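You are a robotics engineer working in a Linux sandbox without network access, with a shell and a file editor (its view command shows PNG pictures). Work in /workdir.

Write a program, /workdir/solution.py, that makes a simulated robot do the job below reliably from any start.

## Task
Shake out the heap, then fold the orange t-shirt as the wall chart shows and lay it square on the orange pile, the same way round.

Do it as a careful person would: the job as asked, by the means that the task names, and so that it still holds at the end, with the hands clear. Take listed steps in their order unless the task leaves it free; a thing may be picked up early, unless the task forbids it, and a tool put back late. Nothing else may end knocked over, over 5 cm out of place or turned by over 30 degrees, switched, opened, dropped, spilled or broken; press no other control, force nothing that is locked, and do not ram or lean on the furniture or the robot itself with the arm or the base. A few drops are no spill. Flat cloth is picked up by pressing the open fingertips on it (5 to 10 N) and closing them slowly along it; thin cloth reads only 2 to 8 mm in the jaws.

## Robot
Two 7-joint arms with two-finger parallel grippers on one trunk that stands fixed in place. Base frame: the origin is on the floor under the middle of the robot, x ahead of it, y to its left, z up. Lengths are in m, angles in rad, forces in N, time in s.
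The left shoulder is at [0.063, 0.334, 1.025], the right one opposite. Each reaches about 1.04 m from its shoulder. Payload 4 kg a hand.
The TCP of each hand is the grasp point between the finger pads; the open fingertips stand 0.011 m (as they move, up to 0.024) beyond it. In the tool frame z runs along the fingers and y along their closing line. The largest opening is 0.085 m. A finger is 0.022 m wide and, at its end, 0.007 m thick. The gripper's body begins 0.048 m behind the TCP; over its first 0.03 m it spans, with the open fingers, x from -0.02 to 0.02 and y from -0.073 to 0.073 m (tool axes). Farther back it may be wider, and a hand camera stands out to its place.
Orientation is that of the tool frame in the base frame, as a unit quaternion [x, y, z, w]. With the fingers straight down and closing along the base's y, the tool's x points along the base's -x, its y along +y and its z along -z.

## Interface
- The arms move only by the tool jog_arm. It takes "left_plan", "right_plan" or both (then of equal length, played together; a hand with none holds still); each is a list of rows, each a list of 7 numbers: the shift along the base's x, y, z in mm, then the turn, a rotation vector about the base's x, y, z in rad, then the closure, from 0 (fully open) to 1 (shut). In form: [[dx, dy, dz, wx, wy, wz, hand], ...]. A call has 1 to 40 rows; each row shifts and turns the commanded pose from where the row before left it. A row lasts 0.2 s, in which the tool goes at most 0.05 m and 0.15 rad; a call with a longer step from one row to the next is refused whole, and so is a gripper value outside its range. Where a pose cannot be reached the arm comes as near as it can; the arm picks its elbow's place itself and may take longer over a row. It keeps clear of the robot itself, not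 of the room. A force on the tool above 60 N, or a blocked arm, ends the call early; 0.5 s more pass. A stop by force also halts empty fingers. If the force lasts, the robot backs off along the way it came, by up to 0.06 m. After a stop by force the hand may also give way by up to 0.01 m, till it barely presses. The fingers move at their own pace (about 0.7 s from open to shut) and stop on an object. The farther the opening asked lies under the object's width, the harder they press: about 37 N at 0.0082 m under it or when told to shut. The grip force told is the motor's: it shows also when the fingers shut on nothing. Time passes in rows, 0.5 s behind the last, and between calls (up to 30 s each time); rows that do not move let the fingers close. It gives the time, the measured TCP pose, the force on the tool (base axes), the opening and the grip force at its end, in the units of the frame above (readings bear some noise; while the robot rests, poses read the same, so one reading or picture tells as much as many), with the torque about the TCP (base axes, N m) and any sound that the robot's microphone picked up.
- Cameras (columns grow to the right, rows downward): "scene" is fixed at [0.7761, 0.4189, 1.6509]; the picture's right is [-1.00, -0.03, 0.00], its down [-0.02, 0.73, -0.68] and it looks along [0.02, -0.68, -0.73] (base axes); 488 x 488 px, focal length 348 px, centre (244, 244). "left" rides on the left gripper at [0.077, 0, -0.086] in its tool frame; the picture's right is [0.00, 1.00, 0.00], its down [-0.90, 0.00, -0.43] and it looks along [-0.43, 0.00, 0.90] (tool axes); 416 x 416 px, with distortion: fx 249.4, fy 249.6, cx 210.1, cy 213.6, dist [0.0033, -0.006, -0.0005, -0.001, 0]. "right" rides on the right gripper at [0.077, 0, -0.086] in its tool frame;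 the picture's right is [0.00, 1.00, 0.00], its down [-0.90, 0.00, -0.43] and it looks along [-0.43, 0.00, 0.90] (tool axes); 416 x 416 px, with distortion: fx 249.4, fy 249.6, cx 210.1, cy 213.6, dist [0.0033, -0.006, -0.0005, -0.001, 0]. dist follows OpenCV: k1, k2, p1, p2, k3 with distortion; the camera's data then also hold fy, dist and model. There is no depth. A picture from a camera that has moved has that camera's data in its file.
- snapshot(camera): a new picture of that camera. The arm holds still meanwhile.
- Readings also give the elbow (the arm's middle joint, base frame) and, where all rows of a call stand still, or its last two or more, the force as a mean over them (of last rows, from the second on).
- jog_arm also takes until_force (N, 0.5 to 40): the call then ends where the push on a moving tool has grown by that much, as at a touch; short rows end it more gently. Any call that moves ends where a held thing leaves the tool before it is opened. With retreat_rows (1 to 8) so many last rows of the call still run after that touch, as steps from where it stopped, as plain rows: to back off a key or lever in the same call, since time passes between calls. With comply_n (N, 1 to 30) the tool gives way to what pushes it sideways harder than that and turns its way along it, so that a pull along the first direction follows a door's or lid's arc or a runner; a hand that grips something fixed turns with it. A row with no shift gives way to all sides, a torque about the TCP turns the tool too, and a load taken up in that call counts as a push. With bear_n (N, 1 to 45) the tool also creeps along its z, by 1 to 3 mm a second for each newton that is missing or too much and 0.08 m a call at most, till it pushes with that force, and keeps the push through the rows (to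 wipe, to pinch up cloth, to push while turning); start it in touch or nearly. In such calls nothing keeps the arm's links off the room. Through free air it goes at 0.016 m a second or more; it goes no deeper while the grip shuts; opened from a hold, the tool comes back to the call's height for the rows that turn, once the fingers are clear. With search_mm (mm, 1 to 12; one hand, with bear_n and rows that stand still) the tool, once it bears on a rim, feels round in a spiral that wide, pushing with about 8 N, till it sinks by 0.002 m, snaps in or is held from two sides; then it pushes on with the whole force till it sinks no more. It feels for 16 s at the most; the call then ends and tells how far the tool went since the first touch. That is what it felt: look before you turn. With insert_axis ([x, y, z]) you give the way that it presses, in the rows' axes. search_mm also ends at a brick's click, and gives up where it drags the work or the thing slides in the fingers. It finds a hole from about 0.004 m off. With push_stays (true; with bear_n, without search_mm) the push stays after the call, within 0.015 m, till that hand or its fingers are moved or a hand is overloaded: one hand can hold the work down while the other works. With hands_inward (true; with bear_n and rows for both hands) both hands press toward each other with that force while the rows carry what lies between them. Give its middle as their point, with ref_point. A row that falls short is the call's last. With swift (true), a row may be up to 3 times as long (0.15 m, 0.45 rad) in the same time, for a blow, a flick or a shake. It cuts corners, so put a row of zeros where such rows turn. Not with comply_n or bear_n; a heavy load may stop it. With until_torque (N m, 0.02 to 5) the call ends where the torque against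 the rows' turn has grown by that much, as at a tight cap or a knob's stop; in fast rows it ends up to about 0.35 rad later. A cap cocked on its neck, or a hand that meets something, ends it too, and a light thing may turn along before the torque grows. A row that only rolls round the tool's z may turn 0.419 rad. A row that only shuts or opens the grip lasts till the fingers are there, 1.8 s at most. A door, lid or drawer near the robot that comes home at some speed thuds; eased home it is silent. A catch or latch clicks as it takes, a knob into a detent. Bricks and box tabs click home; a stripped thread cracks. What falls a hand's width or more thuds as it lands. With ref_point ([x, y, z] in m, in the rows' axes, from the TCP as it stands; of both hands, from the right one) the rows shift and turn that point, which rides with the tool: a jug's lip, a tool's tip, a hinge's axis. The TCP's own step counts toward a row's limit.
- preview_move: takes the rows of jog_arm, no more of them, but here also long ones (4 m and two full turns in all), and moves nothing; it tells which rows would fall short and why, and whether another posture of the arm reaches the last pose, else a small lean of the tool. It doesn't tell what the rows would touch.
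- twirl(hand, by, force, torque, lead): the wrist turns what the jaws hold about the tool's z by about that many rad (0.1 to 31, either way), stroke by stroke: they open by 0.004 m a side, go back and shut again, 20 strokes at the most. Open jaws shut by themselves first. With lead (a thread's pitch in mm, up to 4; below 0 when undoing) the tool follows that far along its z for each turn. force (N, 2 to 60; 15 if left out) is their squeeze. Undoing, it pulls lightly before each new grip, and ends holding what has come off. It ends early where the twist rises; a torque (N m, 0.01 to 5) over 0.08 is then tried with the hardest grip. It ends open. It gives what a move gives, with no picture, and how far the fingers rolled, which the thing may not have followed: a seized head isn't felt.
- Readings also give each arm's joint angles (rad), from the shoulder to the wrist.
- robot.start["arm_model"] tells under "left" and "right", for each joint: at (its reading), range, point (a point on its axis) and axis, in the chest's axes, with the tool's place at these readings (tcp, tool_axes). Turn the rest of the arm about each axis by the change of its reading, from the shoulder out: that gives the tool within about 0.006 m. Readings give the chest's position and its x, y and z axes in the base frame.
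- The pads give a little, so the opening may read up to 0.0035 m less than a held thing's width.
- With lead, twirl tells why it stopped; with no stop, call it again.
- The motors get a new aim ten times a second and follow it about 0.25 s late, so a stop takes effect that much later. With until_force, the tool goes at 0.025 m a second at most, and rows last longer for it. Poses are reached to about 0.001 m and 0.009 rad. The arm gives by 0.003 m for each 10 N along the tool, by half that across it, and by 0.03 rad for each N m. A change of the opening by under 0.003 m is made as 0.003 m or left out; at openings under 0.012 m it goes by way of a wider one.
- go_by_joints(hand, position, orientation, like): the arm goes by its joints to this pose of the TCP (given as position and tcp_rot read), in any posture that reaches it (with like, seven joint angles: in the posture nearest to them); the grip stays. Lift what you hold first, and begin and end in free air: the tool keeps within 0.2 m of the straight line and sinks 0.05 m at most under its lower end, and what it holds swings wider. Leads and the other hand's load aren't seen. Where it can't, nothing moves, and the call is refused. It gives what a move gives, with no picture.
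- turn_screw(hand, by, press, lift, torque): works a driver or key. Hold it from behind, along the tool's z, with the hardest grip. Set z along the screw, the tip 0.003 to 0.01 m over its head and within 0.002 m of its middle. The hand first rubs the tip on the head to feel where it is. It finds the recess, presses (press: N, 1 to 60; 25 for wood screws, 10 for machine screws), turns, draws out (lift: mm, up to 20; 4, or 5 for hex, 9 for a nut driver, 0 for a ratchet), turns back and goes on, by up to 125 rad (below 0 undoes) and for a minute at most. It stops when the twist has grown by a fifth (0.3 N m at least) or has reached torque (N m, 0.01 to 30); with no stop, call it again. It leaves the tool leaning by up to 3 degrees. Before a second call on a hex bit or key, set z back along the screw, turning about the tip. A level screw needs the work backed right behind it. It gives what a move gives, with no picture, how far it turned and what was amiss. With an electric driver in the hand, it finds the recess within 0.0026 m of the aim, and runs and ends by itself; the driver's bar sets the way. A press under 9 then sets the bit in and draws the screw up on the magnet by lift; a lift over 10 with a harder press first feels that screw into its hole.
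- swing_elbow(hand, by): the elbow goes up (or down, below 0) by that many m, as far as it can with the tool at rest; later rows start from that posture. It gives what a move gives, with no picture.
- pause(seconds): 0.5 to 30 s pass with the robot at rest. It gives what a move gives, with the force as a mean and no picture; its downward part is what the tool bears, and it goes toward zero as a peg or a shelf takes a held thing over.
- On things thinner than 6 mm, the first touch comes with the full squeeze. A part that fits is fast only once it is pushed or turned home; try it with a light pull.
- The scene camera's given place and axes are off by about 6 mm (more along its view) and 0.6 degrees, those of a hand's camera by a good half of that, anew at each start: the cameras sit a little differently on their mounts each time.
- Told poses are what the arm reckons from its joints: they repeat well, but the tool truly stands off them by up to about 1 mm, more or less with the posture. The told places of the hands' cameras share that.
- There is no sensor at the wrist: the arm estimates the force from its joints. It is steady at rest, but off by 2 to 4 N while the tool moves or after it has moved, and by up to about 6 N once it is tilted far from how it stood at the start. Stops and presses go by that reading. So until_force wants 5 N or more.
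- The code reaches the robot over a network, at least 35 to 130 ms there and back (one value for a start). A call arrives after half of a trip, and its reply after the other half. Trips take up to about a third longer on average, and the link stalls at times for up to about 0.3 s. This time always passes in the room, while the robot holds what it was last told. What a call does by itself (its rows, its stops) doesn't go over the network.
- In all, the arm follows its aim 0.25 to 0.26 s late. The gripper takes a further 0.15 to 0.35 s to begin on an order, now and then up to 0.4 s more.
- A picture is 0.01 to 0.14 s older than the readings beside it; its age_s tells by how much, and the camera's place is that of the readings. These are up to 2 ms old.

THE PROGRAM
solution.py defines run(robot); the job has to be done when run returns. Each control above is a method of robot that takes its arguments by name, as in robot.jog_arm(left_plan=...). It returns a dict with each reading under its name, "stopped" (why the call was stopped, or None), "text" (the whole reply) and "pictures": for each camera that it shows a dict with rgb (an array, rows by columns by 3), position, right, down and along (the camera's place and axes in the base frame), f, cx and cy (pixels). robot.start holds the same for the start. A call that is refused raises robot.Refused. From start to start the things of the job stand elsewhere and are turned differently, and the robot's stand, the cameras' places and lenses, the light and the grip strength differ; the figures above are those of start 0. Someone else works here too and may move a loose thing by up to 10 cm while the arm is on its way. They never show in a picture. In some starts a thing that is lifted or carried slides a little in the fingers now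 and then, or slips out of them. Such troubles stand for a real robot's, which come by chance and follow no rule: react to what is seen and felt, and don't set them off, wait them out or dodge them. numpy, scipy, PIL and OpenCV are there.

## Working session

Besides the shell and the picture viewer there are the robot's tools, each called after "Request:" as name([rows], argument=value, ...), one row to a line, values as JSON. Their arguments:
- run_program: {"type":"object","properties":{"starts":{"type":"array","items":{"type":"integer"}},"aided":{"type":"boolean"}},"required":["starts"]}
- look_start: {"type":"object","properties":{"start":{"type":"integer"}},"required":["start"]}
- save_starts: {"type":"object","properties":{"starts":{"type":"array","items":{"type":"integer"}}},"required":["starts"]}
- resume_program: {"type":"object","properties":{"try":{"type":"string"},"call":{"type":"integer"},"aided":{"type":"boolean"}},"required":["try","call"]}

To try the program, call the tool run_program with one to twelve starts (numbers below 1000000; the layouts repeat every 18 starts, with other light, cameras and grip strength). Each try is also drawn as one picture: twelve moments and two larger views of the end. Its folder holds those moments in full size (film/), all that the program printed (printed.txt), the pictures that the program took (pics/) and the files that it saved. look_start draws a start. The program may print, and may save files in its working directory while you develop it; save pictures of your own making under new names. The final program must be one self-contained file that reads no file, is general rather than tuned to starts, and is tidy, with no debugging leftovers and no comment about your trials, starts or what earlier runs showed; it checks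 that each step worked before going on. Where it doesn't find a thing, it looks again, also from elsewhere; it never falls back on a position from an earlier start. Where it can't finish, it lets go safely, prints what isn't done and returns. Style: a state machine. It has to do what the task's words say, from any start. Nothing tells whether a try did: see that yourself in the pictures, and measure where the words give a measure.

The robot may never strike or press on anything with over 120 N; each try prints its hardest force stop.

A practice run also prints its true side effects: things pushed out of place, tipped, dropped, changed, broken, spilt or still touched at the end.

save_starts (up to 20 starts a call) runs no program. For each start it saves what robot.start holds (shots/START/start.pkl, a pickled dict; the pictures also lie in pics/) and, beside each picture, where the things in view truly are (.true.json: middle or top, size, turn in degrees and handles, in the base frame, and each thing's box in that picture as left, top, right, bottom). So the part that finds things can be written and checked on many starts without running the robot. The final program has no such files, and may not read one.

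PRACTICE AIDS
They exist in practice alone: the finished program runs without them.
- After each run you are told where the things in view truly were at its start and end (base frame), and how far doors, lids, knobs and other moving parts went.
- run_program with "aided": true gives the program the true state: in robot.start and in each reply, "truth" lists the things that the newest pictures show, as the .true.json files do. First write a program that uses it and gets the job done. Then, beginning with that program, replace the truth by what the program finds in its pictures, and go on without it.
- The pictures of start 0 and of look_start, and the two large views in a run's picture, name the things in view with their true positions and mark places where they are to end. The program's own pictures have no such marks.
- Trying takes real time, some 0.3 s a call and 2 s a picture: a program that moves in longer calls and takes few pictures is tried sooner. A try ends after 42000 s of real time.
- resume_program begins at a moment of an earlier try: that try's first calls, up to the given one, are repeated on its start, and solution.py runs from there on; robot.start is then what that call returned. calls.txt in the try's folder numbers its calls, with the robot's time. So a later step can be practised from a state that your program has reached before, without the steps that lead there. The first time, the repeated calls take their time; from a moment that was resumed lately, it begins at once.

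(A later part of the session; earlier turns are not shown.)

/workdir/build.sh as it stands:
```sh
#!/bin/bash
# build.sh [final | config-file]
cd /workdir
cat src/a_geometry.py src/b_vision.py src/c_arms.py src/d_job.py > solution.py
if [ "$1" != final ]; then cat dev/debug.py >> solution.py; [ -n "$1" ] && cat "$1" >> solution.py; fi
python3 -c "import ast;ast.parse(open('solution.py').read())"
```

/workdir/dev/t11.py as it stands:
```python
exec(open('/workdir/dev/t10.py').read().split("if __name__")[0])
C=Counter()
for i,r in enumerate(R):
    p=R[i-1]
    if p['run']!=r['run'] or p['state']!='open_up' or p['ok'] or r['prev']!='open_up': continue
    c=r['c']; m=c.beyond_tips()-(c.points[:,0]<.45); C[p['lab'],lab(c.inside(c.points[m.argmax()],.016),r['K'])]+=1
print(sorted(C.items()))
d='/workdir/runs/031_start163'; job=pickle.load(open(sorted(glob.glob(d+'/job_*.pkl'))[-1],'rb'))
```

```bash
cd /workdir && cat src/d_job.py
```

```text
# ---------------------------------------------------------------- the job

MAT_VIEW = Pose.looking(np.array([0.61, -0.40]), 0.55)
FOLD_VIEW = Pose.looking(np.array([0.60, -0.35]), 0.48)
PACKAGE_VIEW = Pose.looking(np.array([0.58, -0.30]), 0.42)
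PILE_VIEW = Pose.looking(np.array([0.66, -0.02]), 0.45, 0.4)
HIGH_PILE_VIEW = Pose.looking(np.array([0.68, 0.0]), 0.55, 0.7)
SIDE_VIEW = Pose.looking(np.array([0.66, -0.45]), 0.50, -0.7)
LEFT_AT_REST = Pose([0.45, 0.30, 1.0, 0, 0, 0.3, FULL_OPENING])
MOST_STATES, MOST_LAYINGS = 90, 3


class HeldPair:
    """Two hands that carry an edge of the shirt between them and turn with it."""

    def __init__(self, arms):
        left, right = (arms.pose[hand].tip()[:2] for hand in HANDS)
        self.middle, self.span = (left + right) / 2, distance(left, right)
        self.angle = wrap(angle_of(left - right) - np.pi / 2)
        self.azimuth = {hand: arms.pose[hand].azimuth - self.angle for hand in HANDS}

    def ways(self, *stops):
        """Waypoints from stops: the edge's middle, height and turn from square to the robot, and the least lean."""
        ways = {hand: [] for hand in HANDS}
        for (middle, height, angle, lean), hand in itertools.product(stops, HANDS):
            tip = Frame(middle, angle).at(0, SIDE[hand] * self.span / 2)
            outward = radial(hand, tip)
            twist = np.clip(self.azimuth[hand] + angle - outward, -0.7, 0.7)
            pose = Pose.reaching(hand, [*tip, height], outward + twist, least=lean)
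            ways[hand].append(pose.shifted(up=0.011 * np.sin(abs(pose.pitch))))
        return ways


class Job:
    """The state machine. Each state checks by eye what it starts from, acts, and returns the next state."""

    def __init__(self, robot):
        self.robot, self.arms = robot, Arms(robot)
        self.mount = np.zeros(6)
        self.pile = None
        self.shirt = None
        self.hem = None
        self.tips = None
        self.shakes = 0
        self.openings = 0
        self.spreads = 0
        self.layings = 0
        self.not_done = "the shirt is not folded and on the pile"

    def run(self):
        state = self.survey
        for _ in range(MOST_STATES):
            try:
                state = state()
            except Upset as upset:
                print(f"{state.__name__}: {upset}")
                state = self.recover(state)
            if state is None:
                break
        self.attempt(self.clear_hands)
        print(f"Not done: {self.not_done}." if self.not_done else "The shirt lies folded on the pile.")

    # Looking.

    def picture(self, view):
        self.arms.travel("left", LEFT_AT_REST)
        self.arms.travel("right", view)
        self.arms.move({"right": [view] * 2})
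        return self.robot.snapshot(camera="right")["pictures"]["right"]

    def see_shirt(self, view=MAT_VIEW, height=TABLE + 0.004):
        self.shirt = Cloth(Camera(self.picture(view), self.mount), height, ON_MAT, self.pile)
        return self.shirt

    def see_pile(self):
        for view in (PILE_VIEW, HIGH_PILE_VIEW):
            face = face_frame(Cloth(Camera(self.picture(view), self.mount), PILE_TOP, BESIDE_MAT))
            if face is not None:
                self.pile = face
                return True
        return False

    def camera_over_pile(self):
        return Camera(self.picture(Pose.looking(self.pile.at(FOLDED_LENGTH / 2), 0.5, 0.3, lead=0)), self.mount)

    def beyond_pile(self, points):
        """How far each point lies outside the pile's edges."""
        depths, across = self.pile.local(np.asarray(points))
        return np.maximum(abs(depths - FOLDED_LENGTH / 2) - FOLDED_LENGTH / 2, abs(across) - FOLDED_WIDTH / 2)

    # Getting the shirt flat.

    def survey(self):
        """Finds how the hand's camera sits on its mount, and where the pile is."""
        pictures = [self.picture(view) for view in (SIDE_VIEW, MAT_VIEW, PILE_VIEW)]
        self.mount = mount_error([self.robot.start["pictures"]["right"], *pictures])
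        if not self.see_pile():
            self.not_done = "the pile is not in sight, so the shirt is left as it was"
            return None
        return self.shake_out

    def shake_out(self):
        """Lifts the shirt by one tip, shakes it and draws it out along the mat.

        Where opening it up has failed, it takes a tip other than those that were tried: that is mostly a sleeve.
        """
        if not any(self.see_shirt(view).area > 0.006 for view in (MAT_VIEW, SIDE_VIEW, HIGH_PILE_VIEW)):
            self.not_done = "the shirt is not in sight"
            return None
        shirt = self.shirt
        offsets = shirt.points - shirt.points.mean(0)
        if self.openings and not self.spreads:
            merit = shirt.beyond_tips()
        else:
            merit = np.linalg.norm(offsets, axis=1) + 0.5 * (self.shakes > 0) * offsets @ heading(2.4 * self.shakes)
        merit -= (shirt.points[:, 0] < TABLE_EDGE + 0.06) + 2 * (self.beyond_pile(shirt.points) < 0.07)
        self.shakes, self.openings = self.shakes + 1, 0
        place = shirt.inside(shirt.points[merit.argmax()], 0.016)
        self.arms.pinch({"right": Grip(place, radial("right", place))})
        return self.shake_and_lay()

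    def shake_and_lay(self):
        self.openings, self.spreads, self.tips = 0, 0, None
        held = self.arms.pose["right"]
        lifted = held.tip() + (0, 0, 0.3 if self.beyond_pile(held.tip()[:2]) < 0 else 0.1)
        self.arms.carry({"right": [Pose.reaching("right", lifted, held.azimuth, 0, held.pitch),
                                   Pose.reaching("right", [0.62, -0.25, 1.26], 0, 0, 0.6)]})
        self.arms.shake(["right"], [(0, 0, 0.1), (0, 0, -0.04)] * 3 + [(0, 0, 0)])
        self.arms.carry({"right": [Pose.reaching("right", [0.56, -0.66, TABLE + 0.012], 0)]})
        self.arms.let_go(["right"], opening=0.04)
        return self.open_up

    def assess(self):
        """Picks the next step from how the shirt lies."""
        self.see_pile()
        shirt = self.see_shirt()
        if shirt.area < 0.055:
            return self.shake_out
        hem, width, quality = shirt.square_end(HEM_WIDTH, np.arange(-0.7, 0.71, 0.087))
        if quality < 0.965 or abs(width - HEM_WIDTH) > 0.03 or shirt.area < 0.07:
            return self.open_up if self.openings < 4 and not self.spreads else self.shake_out
        self.hem = hem
        if shows_front(shirt):
            return self.swap_sleeves
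        in_place = abs(hem.origin - SPREAD_AT).max() < 0.02 and abs(hem.angle) < 0.1
        smooth = quality > 0.985 and width > HEM_WIDTH - 0.015 and shirt.area > 0.115
        if self.spreads and in_place and smooth:
            return self.fold_left
        return self.spread if self.spreads < 3 else self.shake_out

    def take_tips(self, places):
        """Pinches two tips of the shirt. Where the left hand works under the right arm, both lean out of the way."""
        under = angle_of(places[0] - places[1]) % (2 * np.pi) > 2.0
        self.arms.pinch({hand: Grip(place, radial(hand, place), lean * under, 0.05)
                         for hand, place, lean in zip(HANDS, places, (0.8, 0.5))})
        self.spreads, self.tips = 0, None
        pair = HeldPair(self.arms)
        pair.span -= 0.01
        return pair

    def open_up(self):
        """Takes two far-apart tips, pulls them taut, shakes the shirt out between them and lays it toward the robot."""
        shirt = self.see_shirt()
        if shirt.area < 0.03:
            return self.shake_out
        if self.tips is not None:
            places = [shirt.inside(tip, 0.016) for tip in self.tips]
        elif self.openings == 0:
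            places = [shirt.tip([0, 1]), shirt.tip([0, -1])]
        else:
            apex = shirt.tip([1, 0])
            places = [apex, max(shirt.tip([-0.5, 1]), shirt.tip([-0.5, -1]), key=lambda end: distance(end, apex))]
            places.sort(key=lambda place: distance(place, SHOULDER["left"][:2]))
        out_of_reach = distance(places[0], SHOULDER["left"][:2]) > 0.97
        if distance(*places) < 0.2 or out_of_reach or self.beyond_pile(places).min() < 0.05:
            return self.shake_out
        self.openings += 1
        pair = self.take_tips(places)

        def at(x):
            return x, min(-0.39, -0.18 - pair.span / 2)

        turn = pair.angle * 0.6 if pair.angle > 0.4 else pair.angle
        self.arms.carry(pair.ways((pair.middle, 0.93, turn, 0.7 * (pair.angle > 0.4)), (at(0.65), 1.15, 0, 0.9)))
        more = (min(0.56, pair.span + 0.2) - pair.span) / 2 + 0.01
        self.arms.carry({hand: [self.arms.pose[hand].shifted((0, SIDE[hand] * more))] for hand in HANDS}, until_force=6)
        pair.span = HeldPair(self.arms).span - 0.015
        self.arms.carry(pair.ways((at(0.65), 1.15, 0, 0.9)))
        self.arms.shake(HANDS, [(-0.14, 0), (-0.14, 0), (0, 0), (0, 0), (-0.14, 0), (-0.14, 0), (0, 0)])
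        self.arms.carry(pair.ways((at(0.78), 1.077, 0, 0.9), (at(0.46), TABLE + 0.012, 0, 0)))
        self.arms.let_go(HANDS, opening=0.04)
        return self.assess

    def swap_sleeves(self):
        """Puts the sleeves down a quarter turn round. Taken up by the other hands, they turn the shirt face down."""
        beside = self.hem.at(self.hem.origin[0] - TABLE_EDGE - 0.07)
        pair = self.take_tips([self.shirt.inside(beside + (0, 0.33 * SIDE[hand]), 0.016) for hand in HANDS])
        pair.span = min(pair.span, 0.39)
        laid = Frame((0.625, -0.315), 1.88)
        self.arms.carry(pair.ways((pair.middle, 0.93, pair.angle, 0), ((0.58, -0.45), 1.13, 0.4, 0.8),
                                  ((0.60, -0.52), 1.10, 0.9, 0.8)))
        self.arms.carry(pair.ways(((0.60, -0.48), 0.93, 1.25, 0.8), ((0.62, -0.36), 0.79, 1.7, 0.8),
                                  (laid.origin, TABLE + 0.018, laid.angle, 0.75)))
        self.arms.let_go(HANDS, opening=0.03)
        self.openings, self.tips = 0, [laid.at(0, -SIDE[hand] * (pair.span / 2 + 0.05)) for hand in HANDS]
        return self.open_up

    def spread(self):
        """Hangs the shirt by its hem before the table and draws it out over the edge."""
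        grips = {}
        for hand in HANDS:
            place = self.shirt.inside(self.hem.at(-0.01, SIDE[hand] * (HEM_WIDTH / 2 + 0.01)), 0.022)
            grips[hand] = Grip(place, radial(hand, place) + (0.3 if hand == "right" else 0))
        self.arms.pinch(grips)
        self.spreads += 1
        pair = HeldPair(self.arms)
        pair.span -= 0.004
        x, y = SPREAD_AT
        self.arms.carry(pair.ways((pair.middle - 0.03 * self.hem.ahead, 0.87, pair.angle, 0),
                                  ((0.53, y + 0.03), 1.215, 0.3 * pair.angle, 0.6), ((0.355, y), 1.205, 0, 0.6)))
        self.arms.carry(pair.ways(((0.355, y), 0.96, 0, 0.4), ((0.585, y), 0.778, 0, 0.2),
                                  ((x - 0.016, y), TABLE + 0.008, 0, 0)))
        self.arms.brush_off()
        return self.assess

    # Folding.

    def fold_side(self, side, sleeve, sleeve_landing):
        """The left hand carries the sleeve over the fold line, and the right hand the hem's corner."""
        hem, sign = self.hem, SIDE[side]
        depth = self.shirt.ends(hem, sign * 0.12)[0] + 0.022
        edge = self.shirt.sides(hem, depth)[HANDS.index(side)]
        corner = Grip(hem.at(depth, edge - sign * 0.022), hem.angle, 0.45, 0.038, sign * hem.left)
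        self.arms.pinch({"left": sleeve, "right": corner})

        def over(hand, grip, slack, landing):
            travel = 2 * abs(hem.local(grip.place)[1]) - STRIP_WIDTH - slack
            return self.arms.arc(hand, grip.place, -sign * travel * hem.left, 0.425 * travel, *landing)

        self.arms.carry({"left": over("left", sleeve, SLEEVE_SLACK[side], sleeve_landing),
                         "right": over("right", corner, CORNER_SLACK[side], (0.016, sign * 0.7, (0.45, 0.45)))}, 0.03)
        self.arms.let_go(HANDS, -sign * 0.012 * hem.left)

    def fold_left(self):
        """Folds the side and sleeve nearer to the pile in."""
        shirt, seen = self.see_shirt(FOLD_VIEW), self.hem
        hem, _, quality = shirt.square_end(HEM_WIDTH, seen.angle + np.array([-0.05, 0, 0.05]))
        if quality < 0.98 or distance(hem.origin, seen.origin) > 0.015:
            return self.assess
        self.hem = hem = frame_through_neck(shirt, hem)
        depth, reach = sleeve_edge(shirt, hem, "left")
        sleeve = Grip(hem.at(depth, reach - 0.022), hem.angle, 0.55, 0.038, hem.left)
        self.fold_side("left", sleeve, (0.02, -0.6, (0.55, 0.4)))
        return self.slide_over

    def see_left_fold(self):
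        """The frame of a shirt whose left side is folded in as it should be, or None."""
        shirt = self.see_shirt(FOLD_VIEW)
        hem, crookedness = frame_from_left_edge(shirt)
        widths = np.array([np.ptp(shirt.sides(hem, depth)) for depth in (0.04, 0.12, 0.2)])
        good = crookedness < 0.01 and abs(widths - (HEM_WIDTH + STRIP_WIDTH) / 2).max() < 0.025
        return hem if good else None

    def slide_over(self):
        """Slides the shirt toward the pile, so that the left hand reaches its other sleeve."""
        hem = self.see_left_fold()
        if hem is None:
            return self.shake_out
        corners = [self.pile.at(depth, across) for depth in (0, FOLDED_LENGTH) for across in (-0.095, 0.095)]
        clear = min([-0.198] + [y - 0.065 for x, y in corners if x > 0.66])
        goal = Frame((SPREAD_AT[0], clear - STRIP_WIDTH / 2), angle_of((0.35, clear + 0.198)))
        starts, goals = ({hand: frame.at(depth, STRIP_WIDTH / 2 - 0.028) for hand, depth in zip(HANDS, (0.06, 0.35))}
                         for frame in (hem, goal))
        if max(distance(starts[hand], goals[hand]) for hand in HANDS) < 0.018:
            self.hem = hem
            return self.fold_right
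        self.arms.slide(starts, goals)
        return self.slide_over

    def fold_right(self):
        """Folds the other side and sleeve in, unless that sleeve lies doubled under."""
        depth, reach = sleeve_edge(self.shirt, self.hem, "right")
        if reach < 0.212:
            return self.shake_out
        place = self.hem.at(depth, 0.010 - reach)
        self.fold_side("right", Grip(place, radial("left", place), 0.7, 0.036), (0.03, 0, (0.7, 1.05)))
        return self.fold_hem

    def fold_hem(self):
        """Carries the hem over to the collar."""
        shirt = self.see_shirt(FOLD_VIEW, TABLE + 0.008)
        hem, crookedness = frame_from_left_edge(shirt)
        depths = np.linspace(0.03, hem.origin[0] - TABLE_EDGE - 0.03, 8)
        sides = np.array([shirt.sides(hem, depth) for depth in depths])
        misfit = abs(sides[:, 0] - sides[:, 1] - STRIP_WIDTH).max()
        if crookedness > 0.01 or misfit > 0.027 or distance(hem.origin, self.hem.origin) > 0.03:
            return self.shake_out
        self.hem = hem
        corners = {"left": hem.at(0.016, sides[0, 0] - 0.018), "right": hem.at(0.016, sides[0, 1] + 0.018)}
        self.arms.pinch({hand: Grip(corners[hand], hem.angle - 0.66 * SIDE[hand], 0.3) for hand in HANDS})
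        self.arms.carry({hand: self.arms.arc(hand, corners[hand], -HEM_TRAVEL * hem.ahead, 0.153, 0.04,
                                             -0.1 * SIDE[hand], (0.3, 0.7), 12) for hand in HANDS}, 0.04)
        self.arms.let_go(HANDS, -0.02 * hem.ahead, 0.026)
        return self.turn_over

    # Onto the pile.

    def turn_over(self):
        """Lifts the folded shirt by its fold, hangs it behind the pile and lays it back onto it, collar up."""
        if not self.see_pile():
            self.not_done = "the pile is not in sight, so the folded shirt is left on the mat"
            return None
        shirt = self.see_shirt(PACKAGE_VIEW, TABLE + 0.015)
        if shirt.area < 0.02:
            return self.shake_out
        angles = self.hem.angle + np.arange(-0.3, 0.31, 0.05)
        fold, width, quality = shirt.square_end(STRIP_WIDTH + 0.008, angles, 0.09)
        turned_up = self.hem.local(fold.origin)[0]
        if quality < 0.95 or abs(width - STRIP_WIDTH - 0.008) > 0.022 or abs(turned_up - 0.212) > 0.025:
            return self.shake_out
        grips = {hand: Grip(fold.at(0.040, 0.052 * side), fold.angle + side * np.pi / 2, -0.2, 0.056, fold.ahead, 0.2)
                 for hand, side in SIDE.items()}
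        self.arms.pinch(grips, TABLE + 0.014)
        pitches = {hand: self.arms.pose[hand].pitch for hand in HANDS}

        def ways(frame, *stops):
            """Stops give the depth, the height, the forward lean, and the tilt that keeps the sides hanging in."""
            return {hand: [Pose.reaching(hand, [*frame.at(depth, 0.052 * side), height], frame.angle + side * np.pi / 2,
                                         -side * lean, pitches[hand] - tilt, toward=frame.angle - side * np.pi / 2)
                           for depth, height, lean, tilt in stops] for hand, side in SIDE.items()}

        aim = Frame(self.pile.at(0.002, -0.003), self.pile.angle)
        self.arms.carry(ways(fold, (0.06, 0.85, 0, 0.14), (0.09, 0.97, 0, 0.14), (0.04, 1.05, 0, 0.14)))
        self.arms.carry(ways(aim, (0.11, 1.05, 0.4, 0.14), (-0.028, 1.045, 0.8, 0.14),
                             (-0.028, PILE_TOP + 0.18, 0.8, 0.14)))
        self.arms.carry(ways(aim, (0.047, PILE_TOP + 0.16, 0.8, 0.14), (0.152, PILE_TOP + 0.06, 0.8, 0.07),
                             (0.184, PILE_TOP + 0.024, 0.8, 0)), 0.03)
        self.arms.let_go(HANDS, -0.02 * aim.ahead, 0.03)
        self.layings += 1
        return self.inspect

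    def inspect(self):
        """Checks that the shirt lies square on the pile, the same way round, with nothing sticking out."""
        camera = self.camera_over_pile()
        face = face_frame(Cloth(camera, PILE_TOP + 0.028, BESIDE_MAT), 0.012)
        if face is not None:
            beyond = self.beyond_pile(Cloth(camera, PILE_TOP + 0.015, BESIDE_MAT).points).max()
            offset = np.array(self.pile.local(face.at(EYE_DEPTH))) - (LAID_EYE_DEPTH, 0)
            turn = wrap(face.angle - self.pile.angle)
            if beyond < 0.014 and abs(offset).max() < 0.017 and abs(turn) < 0.12:
                self.not_done = None
                return None
        self.not_done = "the shirt does not lie square on the pile"
        return self.take_off if self.layings < MOST_LAYINGS else None

    # When something has gone wrong.

    def take_off(self):
        """Begins again with a shirt that was dropped or lies badly, lifting it off the pile if it is there."""
        self.not_done = "the shirt is not folded and on the pile"
        if any(self.see_shirt(view).area > 0.015 for view in (MAT_VIEW, HIGH_PILE_VIEW)):
            return self.shake_out
        cloth = Cloth(self.camera_over_pile(), PILE_TOP, BESIDE_MAT)
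        face, overhang = face_frame(cloth, 0.003), cloth.points[self.beyond_pile(cloth.points) > 0.03]
        if len(overhang):
            place = self.pile.at(*np.clip(self.pile.local(overhang.mean(0)), (0.03, -0.06), (0.19, 0.06)))
        elif face is None or distance(face.origin, self.pile.origin) > 0.005:
            place = self.pile.at(0.16, -0.03)
        else:
            return self.shake_out
        self.arms.pinch({"right": Grip(place, radial("right", place))}, PILE_TOP + 0.02)
        return self.shake_and_lay()

    def recover(self, state):
        """Puts down whatever the hands hold and picks the state to go on from."""
        arms = self.arms
        shut = [hand for hand in HANDS if arms.pose[hand].opening == 0]
        low = [hand for hand in HANDS if hand in shut or arms.pose[hand].tip()[2] < TABLE + 0.1]
        lifted = arms.carrying and state not in (self.fold_left, self.fold_right, self.fold_hem)
        if lifted and any(map(arms.holds, shut)):
            self.attempt(self.lower_to_mat, shut)
        if low:
            self.attempt(arms.let_go, low, (0, 0), 0.04)
        if lifted:
            return self.take_off
        again = {self.fold_right: self.slide_over, self.spread: self.assess, self.swap_sleeves: self.assess}
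        return again.get(state, state)

    def lower_to_mat(self, hands):
        """Lifts what is still held clear, and lowers it onto the mat well away from the table's edge."""
        tips = {hand: self.arms.pose[hand].tip() for hand in hands}
        dx, dy = np.array([0.6, -0.39]) - np.mean(list(tips.values()), 0)[:2]
        dx = max([dx] + [0.56 - tips[hand][0] for hand in hands if self.arms.holds(hand)])
        ways = {}
        for hand, (x, y, z) in tips.items():
            stops = [(x, y, max(z, 1.1)), (x + dx, y + dy, 1.2), (x + dx, y + dy, 0.8)]
            ways[hand] = [Pose.reaching(hand, stop, self.arms.pose[hand].azimuth, least=0.7) for stop in stops]
        self.arms.move(ways)

    def clear_hands(self):
        self.arms.travel("left", LEFT_AT_REST)
        self.arms.travel("right", MAT_VIEW)

    @staticmethod
    def attempt(step, *arguments):
        try:
            step(*arguments)
        except Upset as upset:
            print(f"{step.__name__}: {upset}")


def run(robot):
    Job(robot).run()
```

```bash
cd /workdir && cat src/a_geometry.py src/b_vision.py
```

```text
"""Shakes out the orange t-shirt, folds it as the wall chart shows and lays it on the orange pile.

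The chart: spread it face down, sides and sleeves in, hem up to the collar, turn it over onto the pile.
Lengths are in m and angles in rad, in the robot's base frame.
"""
import itertools

import cv2
import numpy as np
from scipy.optimize import least_squares
from scipy.spatial.transform import Rotation as Rot

HANDS = ("left", "right")
SIDE = {"left": 1, "right": -1}

# The workplace.
TABLE = 0.74
TABLE_EDGE = 0.39
PILE_TOP = 0.782
SPREAD_AT = np.array([0.780, -0.388])       # the middle of the hem of a shirt spread out for folding

# The shirt, flat and folded.
HEM_WIDTH, NECK_DEPTH = 0.305, 0.41
SLEEVE_DEPTH = 0.315                        # from the hem to where a sleeve is taken
FOLDED_WIDTH, FOLDED_LENGTH = 0.186, 0.225
EYE_SPACING = 0.08                          # of the printed face
EYE_DEPTH, LAID_EYE_DEPTH = 0.1495, 0.132   # from the collar end: on the pile's shirts, and on the one folded here
STRIP_WIDTH = 0.174                         # with the sides in; the folds ease outward when it is turned over
SLEEVE_SLACK = {"left": 0.013, "right": 0.069}      # cloth that the pinch and the bend take up in a side's fold
CORNER_SLACK = {"left": 0.0, "right": 0.016}
HEM_TRAVEL = 0.310                          # how far the hem's corners are carried toward the collar

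# The robot.
SHOULDER = {hand: np.array([0.063, 0.334 * SIDE[hand], 1.025]) for hand in HANDS}
UPPER_ARM, FOREARM, WRIST = 0.4208, 0.3143, 0.3095
FULL_OPENING = 0.0852
CAMERA_ON_HAND, CAMERA_TILT = np.array([0.077, 0, -0.086]), 0.445
FINGERS_DOWN = Rot.from_rotvec([np.pi, 0, 0])


# ---------------------------------------------------------------- geometry

def unit(vector):
    return np.asarray(vector, float) / (np.linalg.norm(vector) + 1e-12)


def heading(angle):
    return np.array([np.cos(angle), np.sin(angle)])


def angle_of(vector):
    return float(np.arctan2(vector[1], vector[0]))


def wrap(angle):
    return (angle + np.pi) % (2 * np.pi) - np.pi


def distance(a, b):
    return float(np.linalg.norm(np.asarray(a) - b))


def radial(hand, point):
    """The heading from a hand's shoulder to a point."""
    return angle_of(np.asarray(point)[:2] - SHOULDER[hand][:2])


class Frame:
    """The middle of one end of a garment. Depth runs from there into the garment, against `ahead`."""

    def __init__(self, origin, angle):
        self.origin, self.angle = np.asarray(origin, float), float(wrap(angle))
        self.ahead, self.left = heading(angle), heading(angle + np.pi / 2)

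    def at(self, depth, across=0.0):
        return self.origin - self.ahead * depth + self.left * across

    def local(self, points):
        return (self.origin - points) @ self.ahead, (points - self.origin) @ self.left


class Pose:
    """A hand's pose. The camera side faces `azimuth`; pitch leans the fingers that way, roll to the left of it."""

    def __init__(self, values):
        self.values = np.array(values, float)
        self.position = self.values[:3]
        self.azimuth, self.roll, self.pitch, self.opening = self.values[3:]
        self.rotation = Rot.from_euler("ZXY", [self.azimuth, self.roll, -self.pitch]) * FINGERS_DOWN
        self.fingers = self.rotation.apply([0, 0, 1])

    @classmethod
    def measured(cls, position, quaternion, near_azimuth, opening):
        azimuth, roll, pitch = (Rot.from_quat(quaternion) * FINGERS_DOWN.inv()).as_euler("ZXY")
        return cls([*position, near_azimuth + wrap(azimuth - near_azimuth), roll, -pitch, opening])

    @classmethod
    def reaching(cls, hand, tip, azimuth, roll=0.0, pitch=0.0, opening=0.0, toward=None, least=0.0):
        """Fingertips at `tip`, leaning as little further toward a heading (or outward) as the reach needs."""
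        toward = (radial(hand, tip) if toward is None else toward) - azimuth
        for more in np.arange(least, 1.3, 0.02):
            pose = cls([*tip, azimuth, roll + more * np.sin(toward), pitch + more * np.cos(toward), opening])
            pose = pose.shifted(-pose.fingers * tip_length(opening))
            if np.linalg.norm(pose.wrist(hand)) < 0.712:
                break
        return pose

    @classmethod
    def looking(cls, point, height, azimuth=0.0, lead=1 / 3):
        """The hand's camera looks straight down, with the point ahead of it, where the fingers leave more room."""
        pose = cls([*(point - heading(azimuth) * height * lead), TABLE + height, azimuth, 0, CAMERA_TILT, FULL_OPENING])
        return pose.shifted(-pose.rotation.apply(CAMERA_ON_HAND))

    def shifted(self, flat=(0, 0), up=0.0, opening=None):
        values = self.values.copy()
        values[:len(flat)] += flat
        values[2] += up
        values[6] = self.opening if opening is None else opening
        return Pose(values)

    def withdrawn(self):
        return self.shifted(-0.04 * self.fingers, 0.08)

    def tip(self):
        return self.position + self.fingers * tip_length(self.opening)

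    def wrist(self, hand):
        return self.position - WRIST * self.fingers - SHOULDER[hand]

    def posture(self, hand):
        """Joint angles, with the elbow straight up, that about reach this pose."""
        wrist = self.wrist(hand)
        span = np.clip(np.linalg.norm(wrist), 0.15, UPPER_ARM + FOREARM - 0.002)
        swing = angle_of(wrist)
        lift = np.arctan2(np.hypot(wrist[0], wrist[1]), wrist[2])
        lift -= np.arccos((UPPER_ARM ** 2 + span ** 2 - FOREARM ** 2) / (2 * UPPER_ARM * span))
        bend = np.pi - np.arccos((UPPER_ARM ** 2 + FOREARM ** 2 - span ** 2) / (2 * UPPER_ARM * FOREARM))
        rest = Rot.from_euler("ZY", [swing, lift + bend]).inv() * self.rotation * Rot.from_rotvec([0, 0, np.pi])
        m = rest.as_matrix()
        twist, spin = np.arctan2(m[1, 2], m[0, 2]), np.arctan2(m[2, 1], -m[2, 0])
        nod = np.arccos(np.clip(m[2, 2], -1, 1))
        if abs(twist) > 2.0:
            twist, nod, spin = wrap(twist + np.pi), -nod, wrap(spin + np.pi)
        side = SIDE[hand]
        return [float(v) for v in (-side * swing, lift, 0, bend, side * twist, nod, side * spin)]


def tip_length(opening):
    """How far the fingertips stand beyond the TCP; they swing forward as they shut."""
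    sine = opening / 0.1146 - 0.087
    return 0.011 + 0.05715 * (np.sqrt(1 - sine ** 2) - 0.754)


# ---------------------------------------------------------------- seeing

CELL = 0.002
GRID = np.stack(np.meshgrid(1.0 - CELL * np.arange(350), 0.24 - CELL * np.arange(570), indexing="ij"), -1)
ON_TABLE = (GRID[..., 0] > TABLE_EDGE + 0.012) & (GRID[..., 1] > -0.82)
ON_MAT, BESIDE_MAT = GRID[..., 1] < -0.18, GRID[..., 1] > -0.15


def cells_of(points):
    """Column and row in the map of the table."""
    return ((GRID[0, 0] - np.asarray(points)) / CELL)[..., ::-1]


def points_of(cells):
    return GRID[0, 0] - CELL * np.asarray(cells, float)[..., ::-1]


def morph(mask, operation, size):
    return cv2.morphologyEx(mask.astype(np.uint8), operation, np.ones((size, size), np.uint8)) > 0


def main_patch(mask, weights):
    """The connected part of a mask that weighs most, with its holes filled."""
    count, labels = cv2.connectedComponents(np.uint8(mask))
    patch = mask & (labels == np.bincount(labels[mask], weights[mask], count).argmax())
    outlines, _ = cv2.findContours(np.uint8(patch), cv2.RETR_EXTERNAL, cv2.CHAIN_APPROX_NONE)
    return cv2.drawContours(np.zeros(mask.shape, np.uint8), outlines, -1, 1, cv2.FILLED) > 0


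def hull_of(points):
    """The part of the map that these points span."""
    hull = cv2.convexHull(np.int32(np.round(cells_of(points))))
    return cv2.fillConvexPoly(np.zeros(GRID.shape[:2], np.uint8), hull, 1) > 0


class Camera:
    """A picture with its camera's place, put right by the error of the mount (shift and turn, camera axes)."""

    def __init__(self, picture, error=np.zeros(6)):
        self.picture = picture
        axes = np.array([picture["right"], picture["down"], picture["along"]], float).T
        self.position = picture["position"] + axes @ error[:3]
        self.axes = axes @ Rot.from_rotvec(error[3:]).as_matrix()

    def rays(self, points, height):
        return (np.concatenate([points, np.full(points.shape[:-1] + (1,), height)], -1) - self.position) @ self.axes

    def points(self, rays, height):
        rays = rays @ self.axes.T
        return self.position[:2] + rays[:, :2] * (height - self.position[2]) / rays[:, 2:]

    def top_view(self, height):
        """The picture as a map of the level plane at this height."""
        picture, rays = self.picture, self.rays(GRID, height)
        x, y = (np.clip(rays[..., k] / np.maximum(rays[..., 2], 1e-3), -1.5, 1.5) for k in (0, 1))
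        k1, k2, p1, p2, k3 = picture.get("dist", np.zeros(5))
        r2 = x * x + y * y
        scale = 1 + r2 * (k1 + r2 * (k2 + r2 * k3))
        column = picture["f"] * (x * scale + 2 * p1 * x * y + p2 * (r2 + 2 * x * x)) + picture["cx"]
        row = picture.get("fy", picture["f"]) * (y * scale + p1 * (r2 + 2 * y * y) + 2 * p2 * x * y) + picture["cy"]
        return cv2.remap(np.asarray(picture["rgb"]), np.float32(column - 0.5), np.float32(row - 0.5), cv2.INTER_LINEAR)


def colours(image):
    """The smoothed map, its redness measured from the green mat, and where the mat shows."""
    smooth = cv2.GaussianBlur(image.astype(np.float32), (0, 0), 0.8) + 1
    redness = np.log(smooth[..., 0] / smooth[..., 1])
    green = (redness < -0.1) & (smooth[..., 1] > 0.85 * smooth[..., 2]) & (smooth[..., 1] > 30)
    redness -= np.median(redness[green]) if green.sum() > 200 else -0.4
    return smooth, redness, green & (abs(redness) < 0.2)


def mat_pattern(camera):
    """The fine pattern on the mat, blank wherever something else shows."""
    smooth, _, mat = colours(camera.top_view(TABLE))
    grey = np.log(smooth.sum(-1))
    mat = morph(morph(mat, cv2.MORPH_CLOSE, 7), cv2.MORPH_ERODE, 15)
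    return np.float32(np.clip(grey - cv2.GaussianBlur(grey, (0, 0), 3), -0.1, 0.1) * mat), mat


def matching_cells(first, second, half=20, search=10):
    """Pairs of cells at which two maps show the same patch of the mat."""
    (pattern, mat), (other, other_mat) = first, second
    pairs, margin = [], half + search
    for row, column in itertools.product(*(range(margin, size - margin, half) for size in mat.shape)):
        patch = np.s_[row - half:row + half + 1, column - half:column + half + 1]
        if (mat[patch] & other_mat[patch]).mean() < 0.85:
            continue
        around = other[row - margin:row + margin + 1, column - margin:column + margin + 1]
        score = cv2.matchTemplate(around, pattern[patch], cv2.TM_CCOEFF_NORMED)
        score = cv2.resize(score, None, fx=5, fy=5, interpolation=cv2.INTER_CUBIC)
        _, best, _, place = cv2.minMaxLoc(score)
        if best > 0.4:
            pairs.append([(column, row), np.add((column, row), (np.array(place) - 2) / 5 - search)])
    return np.array(pairs)


def mount_error(pictures):
    """The error of a hand camera's mount, from how the mat's pattern shifts between its views."""
    views, matches = [(Camera(picture), mat_pattern(Camera(picture))) for picture in pictures], []
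    for (first, pattern), (second, other) in itertools.combinations(views, 2):
        cells = matching_cells(pattern, other)
        if len(cells) >= 8:
            matches.append([(camera.picture, camera.rays(points_of(cells[:, k]), TABLE))
                            for k, camera in enumerate((first, second))])
    likely = np.array([0.003] * 3 + [0.005] * 3)

    def misfit(error):
        seen = [[Camera(picture, error * likely).points(rays, TABLE) for picture, rays in match] for match in matches]
        return np.concatenate([error] + [(a - b).ravel() / 0.002 for a, b in seen])

    return least_squares(misfit, np.zeros(6), loss="soft_l1").x * likely


class Cloth:
    """The orange cloth that a camera sees: the patch with most of its area in the wanted part of the table."""

    def __init__(self, camera, height, wanted, pile=None):
        self.image = camera.top_view(height)
        smooth, redness, _ = colours(self.image)
        self.orange = (redness > 0.8) & (smooth[..., 0] > 45)
        orange = self.orange & ON_TABLE
        if pile is not None:
            orange &= ~shadow_of(pile, camera, height)
        orange = morph(morph(orange, cv2.MORPH_OPEN, 3), cv2.MORPH_CLOSE, 7)
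        self.mask = main_patch(orange, np.where(wanted, 1.0, 0.01))
        self.points = GRID[self.mask]
        self.area = len(self.points) * CELL ** 2
        bright = np.percentile(smooth[..., 0][self.mask], 75) if self.area else 0
        self.dark = morph((smooth[..., 0] < 0.55 * bright) & (redness > 0.3) & (redness < 0.95), cv2.MORPH_OPEN, 3)
        self.print = morph(self.dark & morph(self.mask, cv2.MORPH_ERODE, 7), cv2.MORPH_OPEN, 3)

    def sides(self, frame, depth, band=0.008):
        """How far the cloth reaches to the left and to the right at this depth."""
        depths, across = frame.local(self.points)
        across = across[abs(depths - depth) < band]
        return np.array([across.max(), across.min()]) if len(across) else np.zeros(2)

    def ends(self, frame, across, band=0.008):
        """The depths at which the cloth begins and ends on this line."""
        depths, offsets = frame.local(self.points)
        depths = depths[abs(offsets - across) < band]
        return np.array([depths.min(), depths.max()]) if len(depths) else np.zeros(2)

    def inside(self, point, inset):
        """A place this far within the cloth from its edge nearest to the point."""
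        edge = self.points[np.argmin(np.linalg.norm(self.points - point, axis=1))]
        near = self.points[np.linalg.norm(self.points - edge, axis=1) < 0.05]
        return edge + unit(near.mean(0) - edge) * inset

    def tip(self, direction, inset=0.016):
        return self.inside(self.points[np.argmax(self.points @ direction)], inset)

    def beyond_tips(self):
        """How far each point stands out of the triangle between the cloth's right, far and left tips."""
        tips = [self.tip(direction, 0) for direction in ([-0.5, -1], [1, 0], [-0.5, 1])]
        return -np.minimum(*(Frame(a, angle_of(b - a)).local(self.points)[1] for a, b in zip(tips, tips[1:])))

    def square_end(self, width, angles, depth=0.11):
        """The best straight end of about this width between two square corners: its frame, width and quality."""
        small = cv2.resize(np.float32(self.mask), None, fx=0.5, fy=0.5, interpolation=cv2.INTER_AREA)
        down, across = 2 * CELL * np.arange(-35, 36)[:, None], abs(2 * CELL * np.arange(-50, 51)) - width / 2
        body = (down > 0.004) & (down < depth) & (across < -0.01)
        beyond = (down < -0.004) & (down > -0.03) & (across < 0.03)
        beside = (down > 0) & (down < depth) & (across > 0.012) & (across < 0.035)
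        rim = body & ((down < 0.03) | (across > -0.035))
        kernel = body / body.sum() / 2 + rim / rim.sum() / 2 - beyond / beyond.sum() - beside / beside.sum()
        places = 2 * CELL * np.arange(-110, 111)
        best = (-np.inf, None)
        for angle in angles:
            frame = Frame(self.points.mean(0), angle)
            cells = np.float32(cells_of(frame.at(places[:, None, None], places[None, :, None])) / 2 - 0.25)
            turned = cv2.remap(small, cells[..., 0], cells[..., 1], cv2.INTER_LINEAR)
            score = cv2.filter2D(turned, -1, np.float32(kernel), borderType=cv2.BORDER_CONSTANT)
            row, column = np.unravel_index(score.argmax(), score.shape)
            if score.max() > best[0]:
                best = (float(score.max()), Frame(frame.at(places[row], places[column]), angle))
        quality, frame = best
        offsets = np.linspace(-0.36, 0.36, 9) * width
        slope, start = np.polyfit(offsets, [self.ends(frame, a, 0.004)[0] for a in offsets], 1)
        if abs(slope) < 0.2 and abs(start) < 0.03:
            frame = Frame(frame.at(start), frame.angle + np.arctan(slope))
        left, right = np.median([self.sides(frame, d, 0.004) for d in np.linspace(0.03, depth, 7)], 0)
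        return Frame(frame.at(0, (left + right) / 2), frame.angle), left - right, quality


def shadow_of(pile, camera, height):
    """The part of a map at this height that the pile hides."""
    corners = np.array([pile.at(*corner) for corner in itertools.product((-0.02, 0.237), (-0.107, 0.107))])
    return hull_of(np.vstack([camera.points(camera.rays(corners, z), height) for z in (TABLE, PILE_TOP)]))


def shows_front(shirt):
    """Whether the print's mouth shows. The eyes alone also show where the shoulders have flopped over the back."""
    stats = cv2.connectedComponentsWithStats(np.uint8(shirt.print))[2]
    return shirt.area > 0.09 and bool((stats[1:, cv2.CC_STAT_AREA] * CELL ** 2 > 0.0013).any())


def frame_through_neck(shirt, hem):
    """The hem's frame, turned so that its middle line runs through the notch that the neck makes in the outline."""
    depths, across = hem.local(GRID)
    end = shirt.orange & (abs(depths - NECK_DEPTH) < 0.07) & (abs(across) < 0.095)
    end = main_patch(morph(end, cv2.MORPH_OPEN, 3), shirt.mask)
    if not end.any():
        return hem
    notch = GRID[morph(hull_of(GRID[end]) & ~end, cv2.MORPH_ERODE, 3) & (depths > NECK_DEPTH - 0.05)]
    if len(notch) * CELL ** 2 < 0.0002 or abs(hem.local(notch)[1].mean()) > 0.04:
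        return hem
    return Frame(hem.origin, angle_of(hem.origin - notch.mean(0)))


def sleeve_edge(shirt, hem, side):
    """Where a spread shirt's sleeve reaches furthest out on this side: the depth, and the reach from the middle."""
    depths = SLEEVE_DEPTH + np.array([0, -0.01, 0.01, -0.02, 0.02])
    edges = np.array([[shirt.sides(hem, depth + d, 0.003) for d in (-0.005, 0.005)] for depth in depths])
    reaches = abs(edges[..., HANDS.index(side)]).min(1)
    best = np.argmax(reaches - 0.4 * abs(depths - SLEEVE_DEPTH))
    return depths[best], reaches[best]


def frame_from_left_edge(shirt):
    """The hem's frame from the fold along a shirt's left side, and how far that fold strays from a straight line."""
    if shirt.area < 0.03:
        return Frame(SPREAD_AT, 0), np.inf
    square = Frame((shirt.points[:, 0].max(), shirt.points[:, 1].mean()), 0)
    depths = np.linspace(0.04, square.origin[0] - TABLE_EDGE - 0.03, 12)
    edge = np.array([shirt.sides(square, depth, 0.004)[0] for depth in depths])
    line = np.polyfit(depths, edge, 1)
    frame = Frame(square.at(0, line[1] - STRIP_WIDTH / 2), -np.arctan(line[0]))
    hem_depth = np.median([shirt.ends(frame, across)[0] for across in (-0.06, -0.03, 0, 0.03, 0.06)])
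    return Frame(frame.at(hem_depth), frame.angle), abs(edge - np.polyval(line, depths)).max()


def face_frame(cloth, slack=0.006):
    """The frame of the topmost folded shirt, from the eyes and mouth of its print; None where no whole face shows."""
    _, _, stats, middles = cv2.connectedComponentsWithStats(np.uint8(cloth.print))
    eyes = points_of(middles[abs(stats[:, cv2.CC_STAT_AREA] * CELL ** 2 - 0.00062) < 0.0003])
    faces = []
    for left, right in itertools.permutations(eyes[eyes[:, 1] > -0.24], 2):
        frame = Frame((left + right) / 2, angle_of(left - right) - np.pi / 2)
        depths, across = frame.local(GRID[cloth.dark])
        across = across[abs(depths - 0.054) < 0.02]
        mouth = min(np.count_nonzero(abs(across - corner) < 0.025) for corner in (-0.054, 0.054))
        if abs(distance(left, right) - EYE_SPACING) < slack and mouth * CELL ** 2 > 0.00015:
            faces.append((mouth, Frame(frame.at(-EYE_DEPTH, -0.001), frame.angle)))
    return max(faces, key=lambda face: face[0])[1] if faces else None
```

```bash
cd /workdir && cat src/c_arms.py; cat dev/t10.py; sed -i 's/split("if __name__")/split("\\nif __name__")/' dev/t11.py; python3 dev/t11.py
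```

```text
# ---------------------------------------------------------------- moving

class Upset(Exception):
    """A move did not go as planned: the cloth was missed or lost, or a hand met something."""


class Grip:
    """Where and how the jaws pinch up cloth.

    With `outward`, one finger stays on `place` while the other sweeps the cloth's edge in from that side.
    """

    def __init__(self, place, azimuth, pitch=0.0, opening=0.047, outward=(0, 0), tilt=0.08):
        self.place, self.azimuth, self.pitch, self.opening = np.asarray(place), azimuth, pitch, opening
        self.outward = np.asarray(outward, float)
        self.roll = -tilt * self.outward @ heading(azimuth + np.pi / 2)

    def pose(self, hand, height):
        """The open fingertips just over the cloth, level across the jaws however far the hand has to lean."""
        toward = self.azimuth + (np.pi if np.cos(radial(hand, self.place) - self.azimuth) < 0 else 0)
        tip = [*(self.place + self.outward * self.opening / 2), height]
        pose = Pose.reaching(hand, tip, self.azimuth, self.roll, self.pitch, self.opening, toward)
        forward = 0.0055 * np.cos(pose.pitch) * np.clip(pose.pitch / 0.3, -1, 1)
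        return pose.shifted(heading(self.azimuth) * forward, 0.011 * np.sin(abs(pose.pitch)))


class Arms:
    """Both arms, with the poses they were last told."""

    def __init__(self, robot):
        self.robot, self.reading, self.pose = robot, robot.start, {}
        self.carrying = False
        for hand in HANDS:
            position = self.reading[hand + "_position"]
            azimuth = radial(hand, position) - SIDE[hand] * self.reading[hand + "_joint angles"][6]
            self.pose[hand] = Pose.measured(position, self.reading[hand + "_tcp_rot"], azimuth, self.width(hand))

    def width(self, hand):
        return self.reading[hand + "_grip_width"]

    def holds(self, hand):
        return self.pose[hand].opening == 0 and self.width(hand) > 0.0008

    def check_hold(self, hands):
        for hand in hands:
            if not self.holds(hand):
                raise Upset(f"the {hand} hand does not hold the shirt")

    def take_measured(self, hands):
        for hand in hands:
            told = self.pose[hand]
            self.pose[hand] = Pose.measured(self.reading[hand + "_position"], self.reading[hand + "_tcp_rot"],
                                            told.azimuth, told.opening)

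    def play(self, paths, **options):
        """Sends each hand through its poses, one a row."""
        for first in range(0, max(map(len, paths.values())), 40):
            plans = {}
            for hand, path in paths.items():
                rows = plans[hand + "_plan"] = []
                for pose in path[first:first + 40]:
                    shift = 1000 * (pose.position - self.pose[hand].position)
                    turn = (pose.rotation * self.pose[hand].rotation.inv()).as_rotvec()
                    rows.append([float(v) for v in (*shift, *turn, np.clip(1 - pose.opening / FULL_OPENING, 0, 1))])
                    self.pose[hand] = pose
            try:
                self.reading = self.robot.jog_arm(**plans, **options)
            except self.robot.Refused as refusal:
                self.take_measured(paths)
                raise Upset(str(refusal))
            stopped = self.reading["stopped"]
            if stopped or "bear_n" in options or "out of reach" in self.reading["text"]:
                self.take_measured(paths)
            if stopped and "until_force" in options:
                return
            if stopped:
                raise Upset(str(stopped))

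    def move(self, ways, step=0.048, **options):
        """Takes the hands through their waypoints, reaching each together."""
        paths = {hand: [self.pose[hand]] for hand in ways}
        for goals in zip(*ways.values()):
            starts = [paths[hand][-1].values for hand in ways]
            legs = {hand: (start, goal.values - start) for hand, start, goal in zip(ways, starts, goals)}
            rows = max(int(np.ceil(max(np.linalg.norm(change[:3]) / step, abs(change[3:6]).sum() / 0.145, 1)))
                       for _, change in legs.values())
            for hand, (start, change) in legs.items():
                paths[hand] += [Pose(start + change * row / rows) for row in range(1, rows + 1)]
        self.play({hand: path[1:] for hand, path in paths.items()}, **options)

    def travel(self, hand, pose):
        """Takes an empty hand through free air, into a posture that leaves its joints room."""
        if np.allclose(pose.values[:6], self.pose[hand].values[:6], atol=0.002):
            return
        try:
            self.reading = self.robot.go_by_joints(hand=hand, position=pose.position.tolist(), like=pose.posture(hand),
                                                   orientation=pose.rotation.as_quat().tolist())
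        except self.robot.Refused:
            return self.move({hand: [pose.shifted(opening=self.pose[hand].opening)]})
        self.pose[hand] = pose.shifted(opening=self.pose[hand].opening)
        if self.reading["stopped"]:
            self.take_measured([hand])
            raise Upset(str(self.reading["stopped"]))

    def come_down(self, poses):
        """Brings the hands from above to these poses."""
        for hand, pose in sorted(poses.items(), reverse=True):
            self.travel(hand, pose.shifted(up=0.11))
        self.move({hand: [pose.shifted(up=up) for up in (0.11, 0.11, 0.04, 0)] for hand, pose in poses.items()})

    def pinch(self, grips, height=TABLE + 0.009):
        """Presses the open fingertips on the cloth and shuts them slowly along it."""
        self.come_down({hand: grip.pose(hand, height) for hand, grip in grips.items()})
        shares = [0, 0, 0, 0, 0.2, 0.4, 0.6, 0.8, 1]
        self.play({hand: [self.pose[hand].shifted(-grip.outward * grip.opening / 2 * s, opening=grip.opening * (1 - s))
                          for s in shares] for hand, grip in grips.items()}, bear_n=7, insert_axis=[0, 0, -1])
        if max(map(self.width, grips)) > 0.006:
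            self.move({hand: [self.pose[hand].shifted(up=0.002)] * 3 for hand in grips})
        self.check_hold(grips)

    def carry(self, ways, step=0.048, **options):
        self.carrying = True
        self.move(ways, step, **options)
        self.check_hold(ways)

    def shake(self, hands, strokes):
        self.play({hand: [self.pose[hand].shifted(stroke) for stroke in strokes] for hand in hands}, swift=True)
        self.check_hold(hands)

    def let_go(self, hands, away=(0, 0), opening=0.018):
        """Opens the jaws a little and rises clear of the cloth without dragging it."""
        self.carrying, ways = False, {}
        for hand in hands:
            pose = self.pose[hand].shifted(opening=opening)
            rise = abs(pose.rotation.apply([0, 1, 0])[2]) * opening / 2
            ways[hand] = [pose, pose.shifted(up=rise / 2), pose.shifted(up=rise), pose.shifted(up=rise),
                          pose.shifted(away, rise + 0.015), pose.shifted(away).withdrawn()]
        self.move(ways)

    def brush_off(self):
        """Opens both hands and moves them apart just over the mat, so that the corners they held lie flat."""
        self.carrying, ways = False, {}
        for hand in HANDS:
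            pose = self.pose[hand].shifted(opening=0.03)
            apart = SIDE[hand] * heading(pose.azimuth + np.pi / 2)
            ways[hand] = [pose] * 4 + [pose.shifted(0.015 * apart), pose.shifted(0.03 * apart, 0.002),
                                       pose.shifted(0.035 * apart, 0.03), pose.withdrawn()]
        self.move(ways)

    def slide(self, starts, goals):
        """Presses on the cloth at two places and slides it along the mat as a whole."""
        poses = {}
        for hand, start in starts.items():
            azimuth = radial(hand, start) if hand == "left" else 0.0
            pitch = Grip(goals[hand], azimuth).pose(hand, TABLE).pitch
            poses[hand] = Grip(start, azimuth, pitch, 0.03).pose(hand, TABLE + 0.012)
        self.come_down(poses)
        rows = int(np.ceil(max(distance(starts[hand], goals[hand]) for hand in starts) / 0.012))
        shares = [0] * 7 + list(np.linspace(0, 1, rows + 1)[1:])
        self.play({hand: [self.pose[hand].shifted((goals[hand] - start) * s) for s in shares]
                   for hand, start in starts.items()}, bear_n=8, insert_axis=[0, 0, -1])
        self.move({hand: [self.pose[hand].shifted(up=0.02), self.pose[hand].withdrawn()] for hand in starts})

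    def arc(self, hand, start, travel, rise, end_height, end_roll=0.0, pitches=(0.0, 0.0), points=8):
        """Waypoints that carry a pinched edge from `start` over a fold line and down again."""
        way = []
        for s in np.linspace(0, 1, points + 1)[1:]:
            height = TABLE + 0.008 + (end_height - 0.008) * s + rise * np.sin(np.pi * s)
            tip = [*(start + travel * (1 - np.cos(np.pi * s)) / 2), height]
            way.append(Pose.reaching(hand, tip, self.pose[hand].azimuth, end_roll * s, np.interp(s, (0, 1), pitches)))
        return way

exec(open('/workdir/dev/measure.py').read().split("if __name__")[0])
from collections import Counter
R=pickle.load(open('/workdir/tmp/unfold.pkl','rb'))
def lab(p,K):
    d=np.linalg.norm(K[:,:2]-p,axis=1)-np.array([0,0,.01,.01,0]); return 'HHSSN'[d.argmin()] if d.min()<.085 else '-'
for r in R:
    r['lab']=''.join(sorted(lab(p,r['K']) for p in r['P'])); c=Cloth.__new__(Cloth); c.mask=np.unpackbits(r['mask'])[:350*570].reshape(350,570)>0; c.points=GRID[c.mask]; r['c']=c
    r['ok']=r['res'] in('spread','swap_sleeves')
if __name__=='__main__':
  seqs={}
  for r in R:
    if r['run']>'022' and r['prev']!='swap_sleeves': seqs.setdefault(r['run'],[]).append(('|' if r['state']=='shake_out' else '')+r['lab']+('*' if r['ok'] else ''))
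  for k,v in Counter(' '.join(s) for s in seqs.values()).most_common(): print(v,k)
  def second_peak(c,tips):
    return c.inside(c.points[np.min([np.linalg.norm(c.points-t,axis=1) for t in tips],0).argmax()],.016)
  def off_triangle(c,tips):
    T=np.float32(tips); pts=c.points[::3]; d=[-cv2.pointPolygonTest(T,(float(x),float(y)),True) for x,y in pts]; return c.inside(pts[np.argmax(d)],.016),max(d)
  C=Counter()
  for i,r in enumerate(R):
    p=R[i-1]
    if p['run']!=r['run'] or p['state']!='open_up' or p['ok'] or r['prev']!='open_up' or p['lab'] not in('HN','HS'): continue
    c=r['c']; tips=[c.tip(d,0) for d in ([1,0],[-.5,1],[-.5,-1])]; far=max(tips[1:],key=lambda e:distance(e,tips[0]))
    mid=(far+tips[0])/2; n=unit((far-tips[0])[::-1]*(1,-1)); n*=np.sign(n@(mid-c.points.mean(0)))
    for nm,q in (('apex',c.tip([1,0])),('far',c.inside(far,.016)),('tri',off_triangle(c,tips)[0]),('normal',c.tip(n))):
        C[(p['lab'],nm,lab(q,r['K']))]+=1
  for k in sorted(C): print(k,C[k],end='; ')
[(('-H', 'H'), 2), (('-H', 'N'), 4), (('-H', 'S'), 1), (('-S', 'S'), 2), (('HH', 'S'), 1), (('HN', 'H'), 6), (('HN', 'N'), 5), (('HN', 'S'), 15), (('HS', '-'), 1), (('HS', 'H'), 8), (('HS', 'N'), 44), (('HS', 'S'), 4), (('SS', '-'), 1), (('SS', 'H'), 14), (('SS', 'N'), 5), (('SS', 'S'), 3)]
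```

```bash
cd /workdir && ./build.sh final && cp -r src dev/src_032 && md5sum solution.py && tail -3 solution.py
```

```text
1de7f978147b925d630a7b8b1d0a29c8  solution.py

def run(robot):
    Job(robot).run()
```

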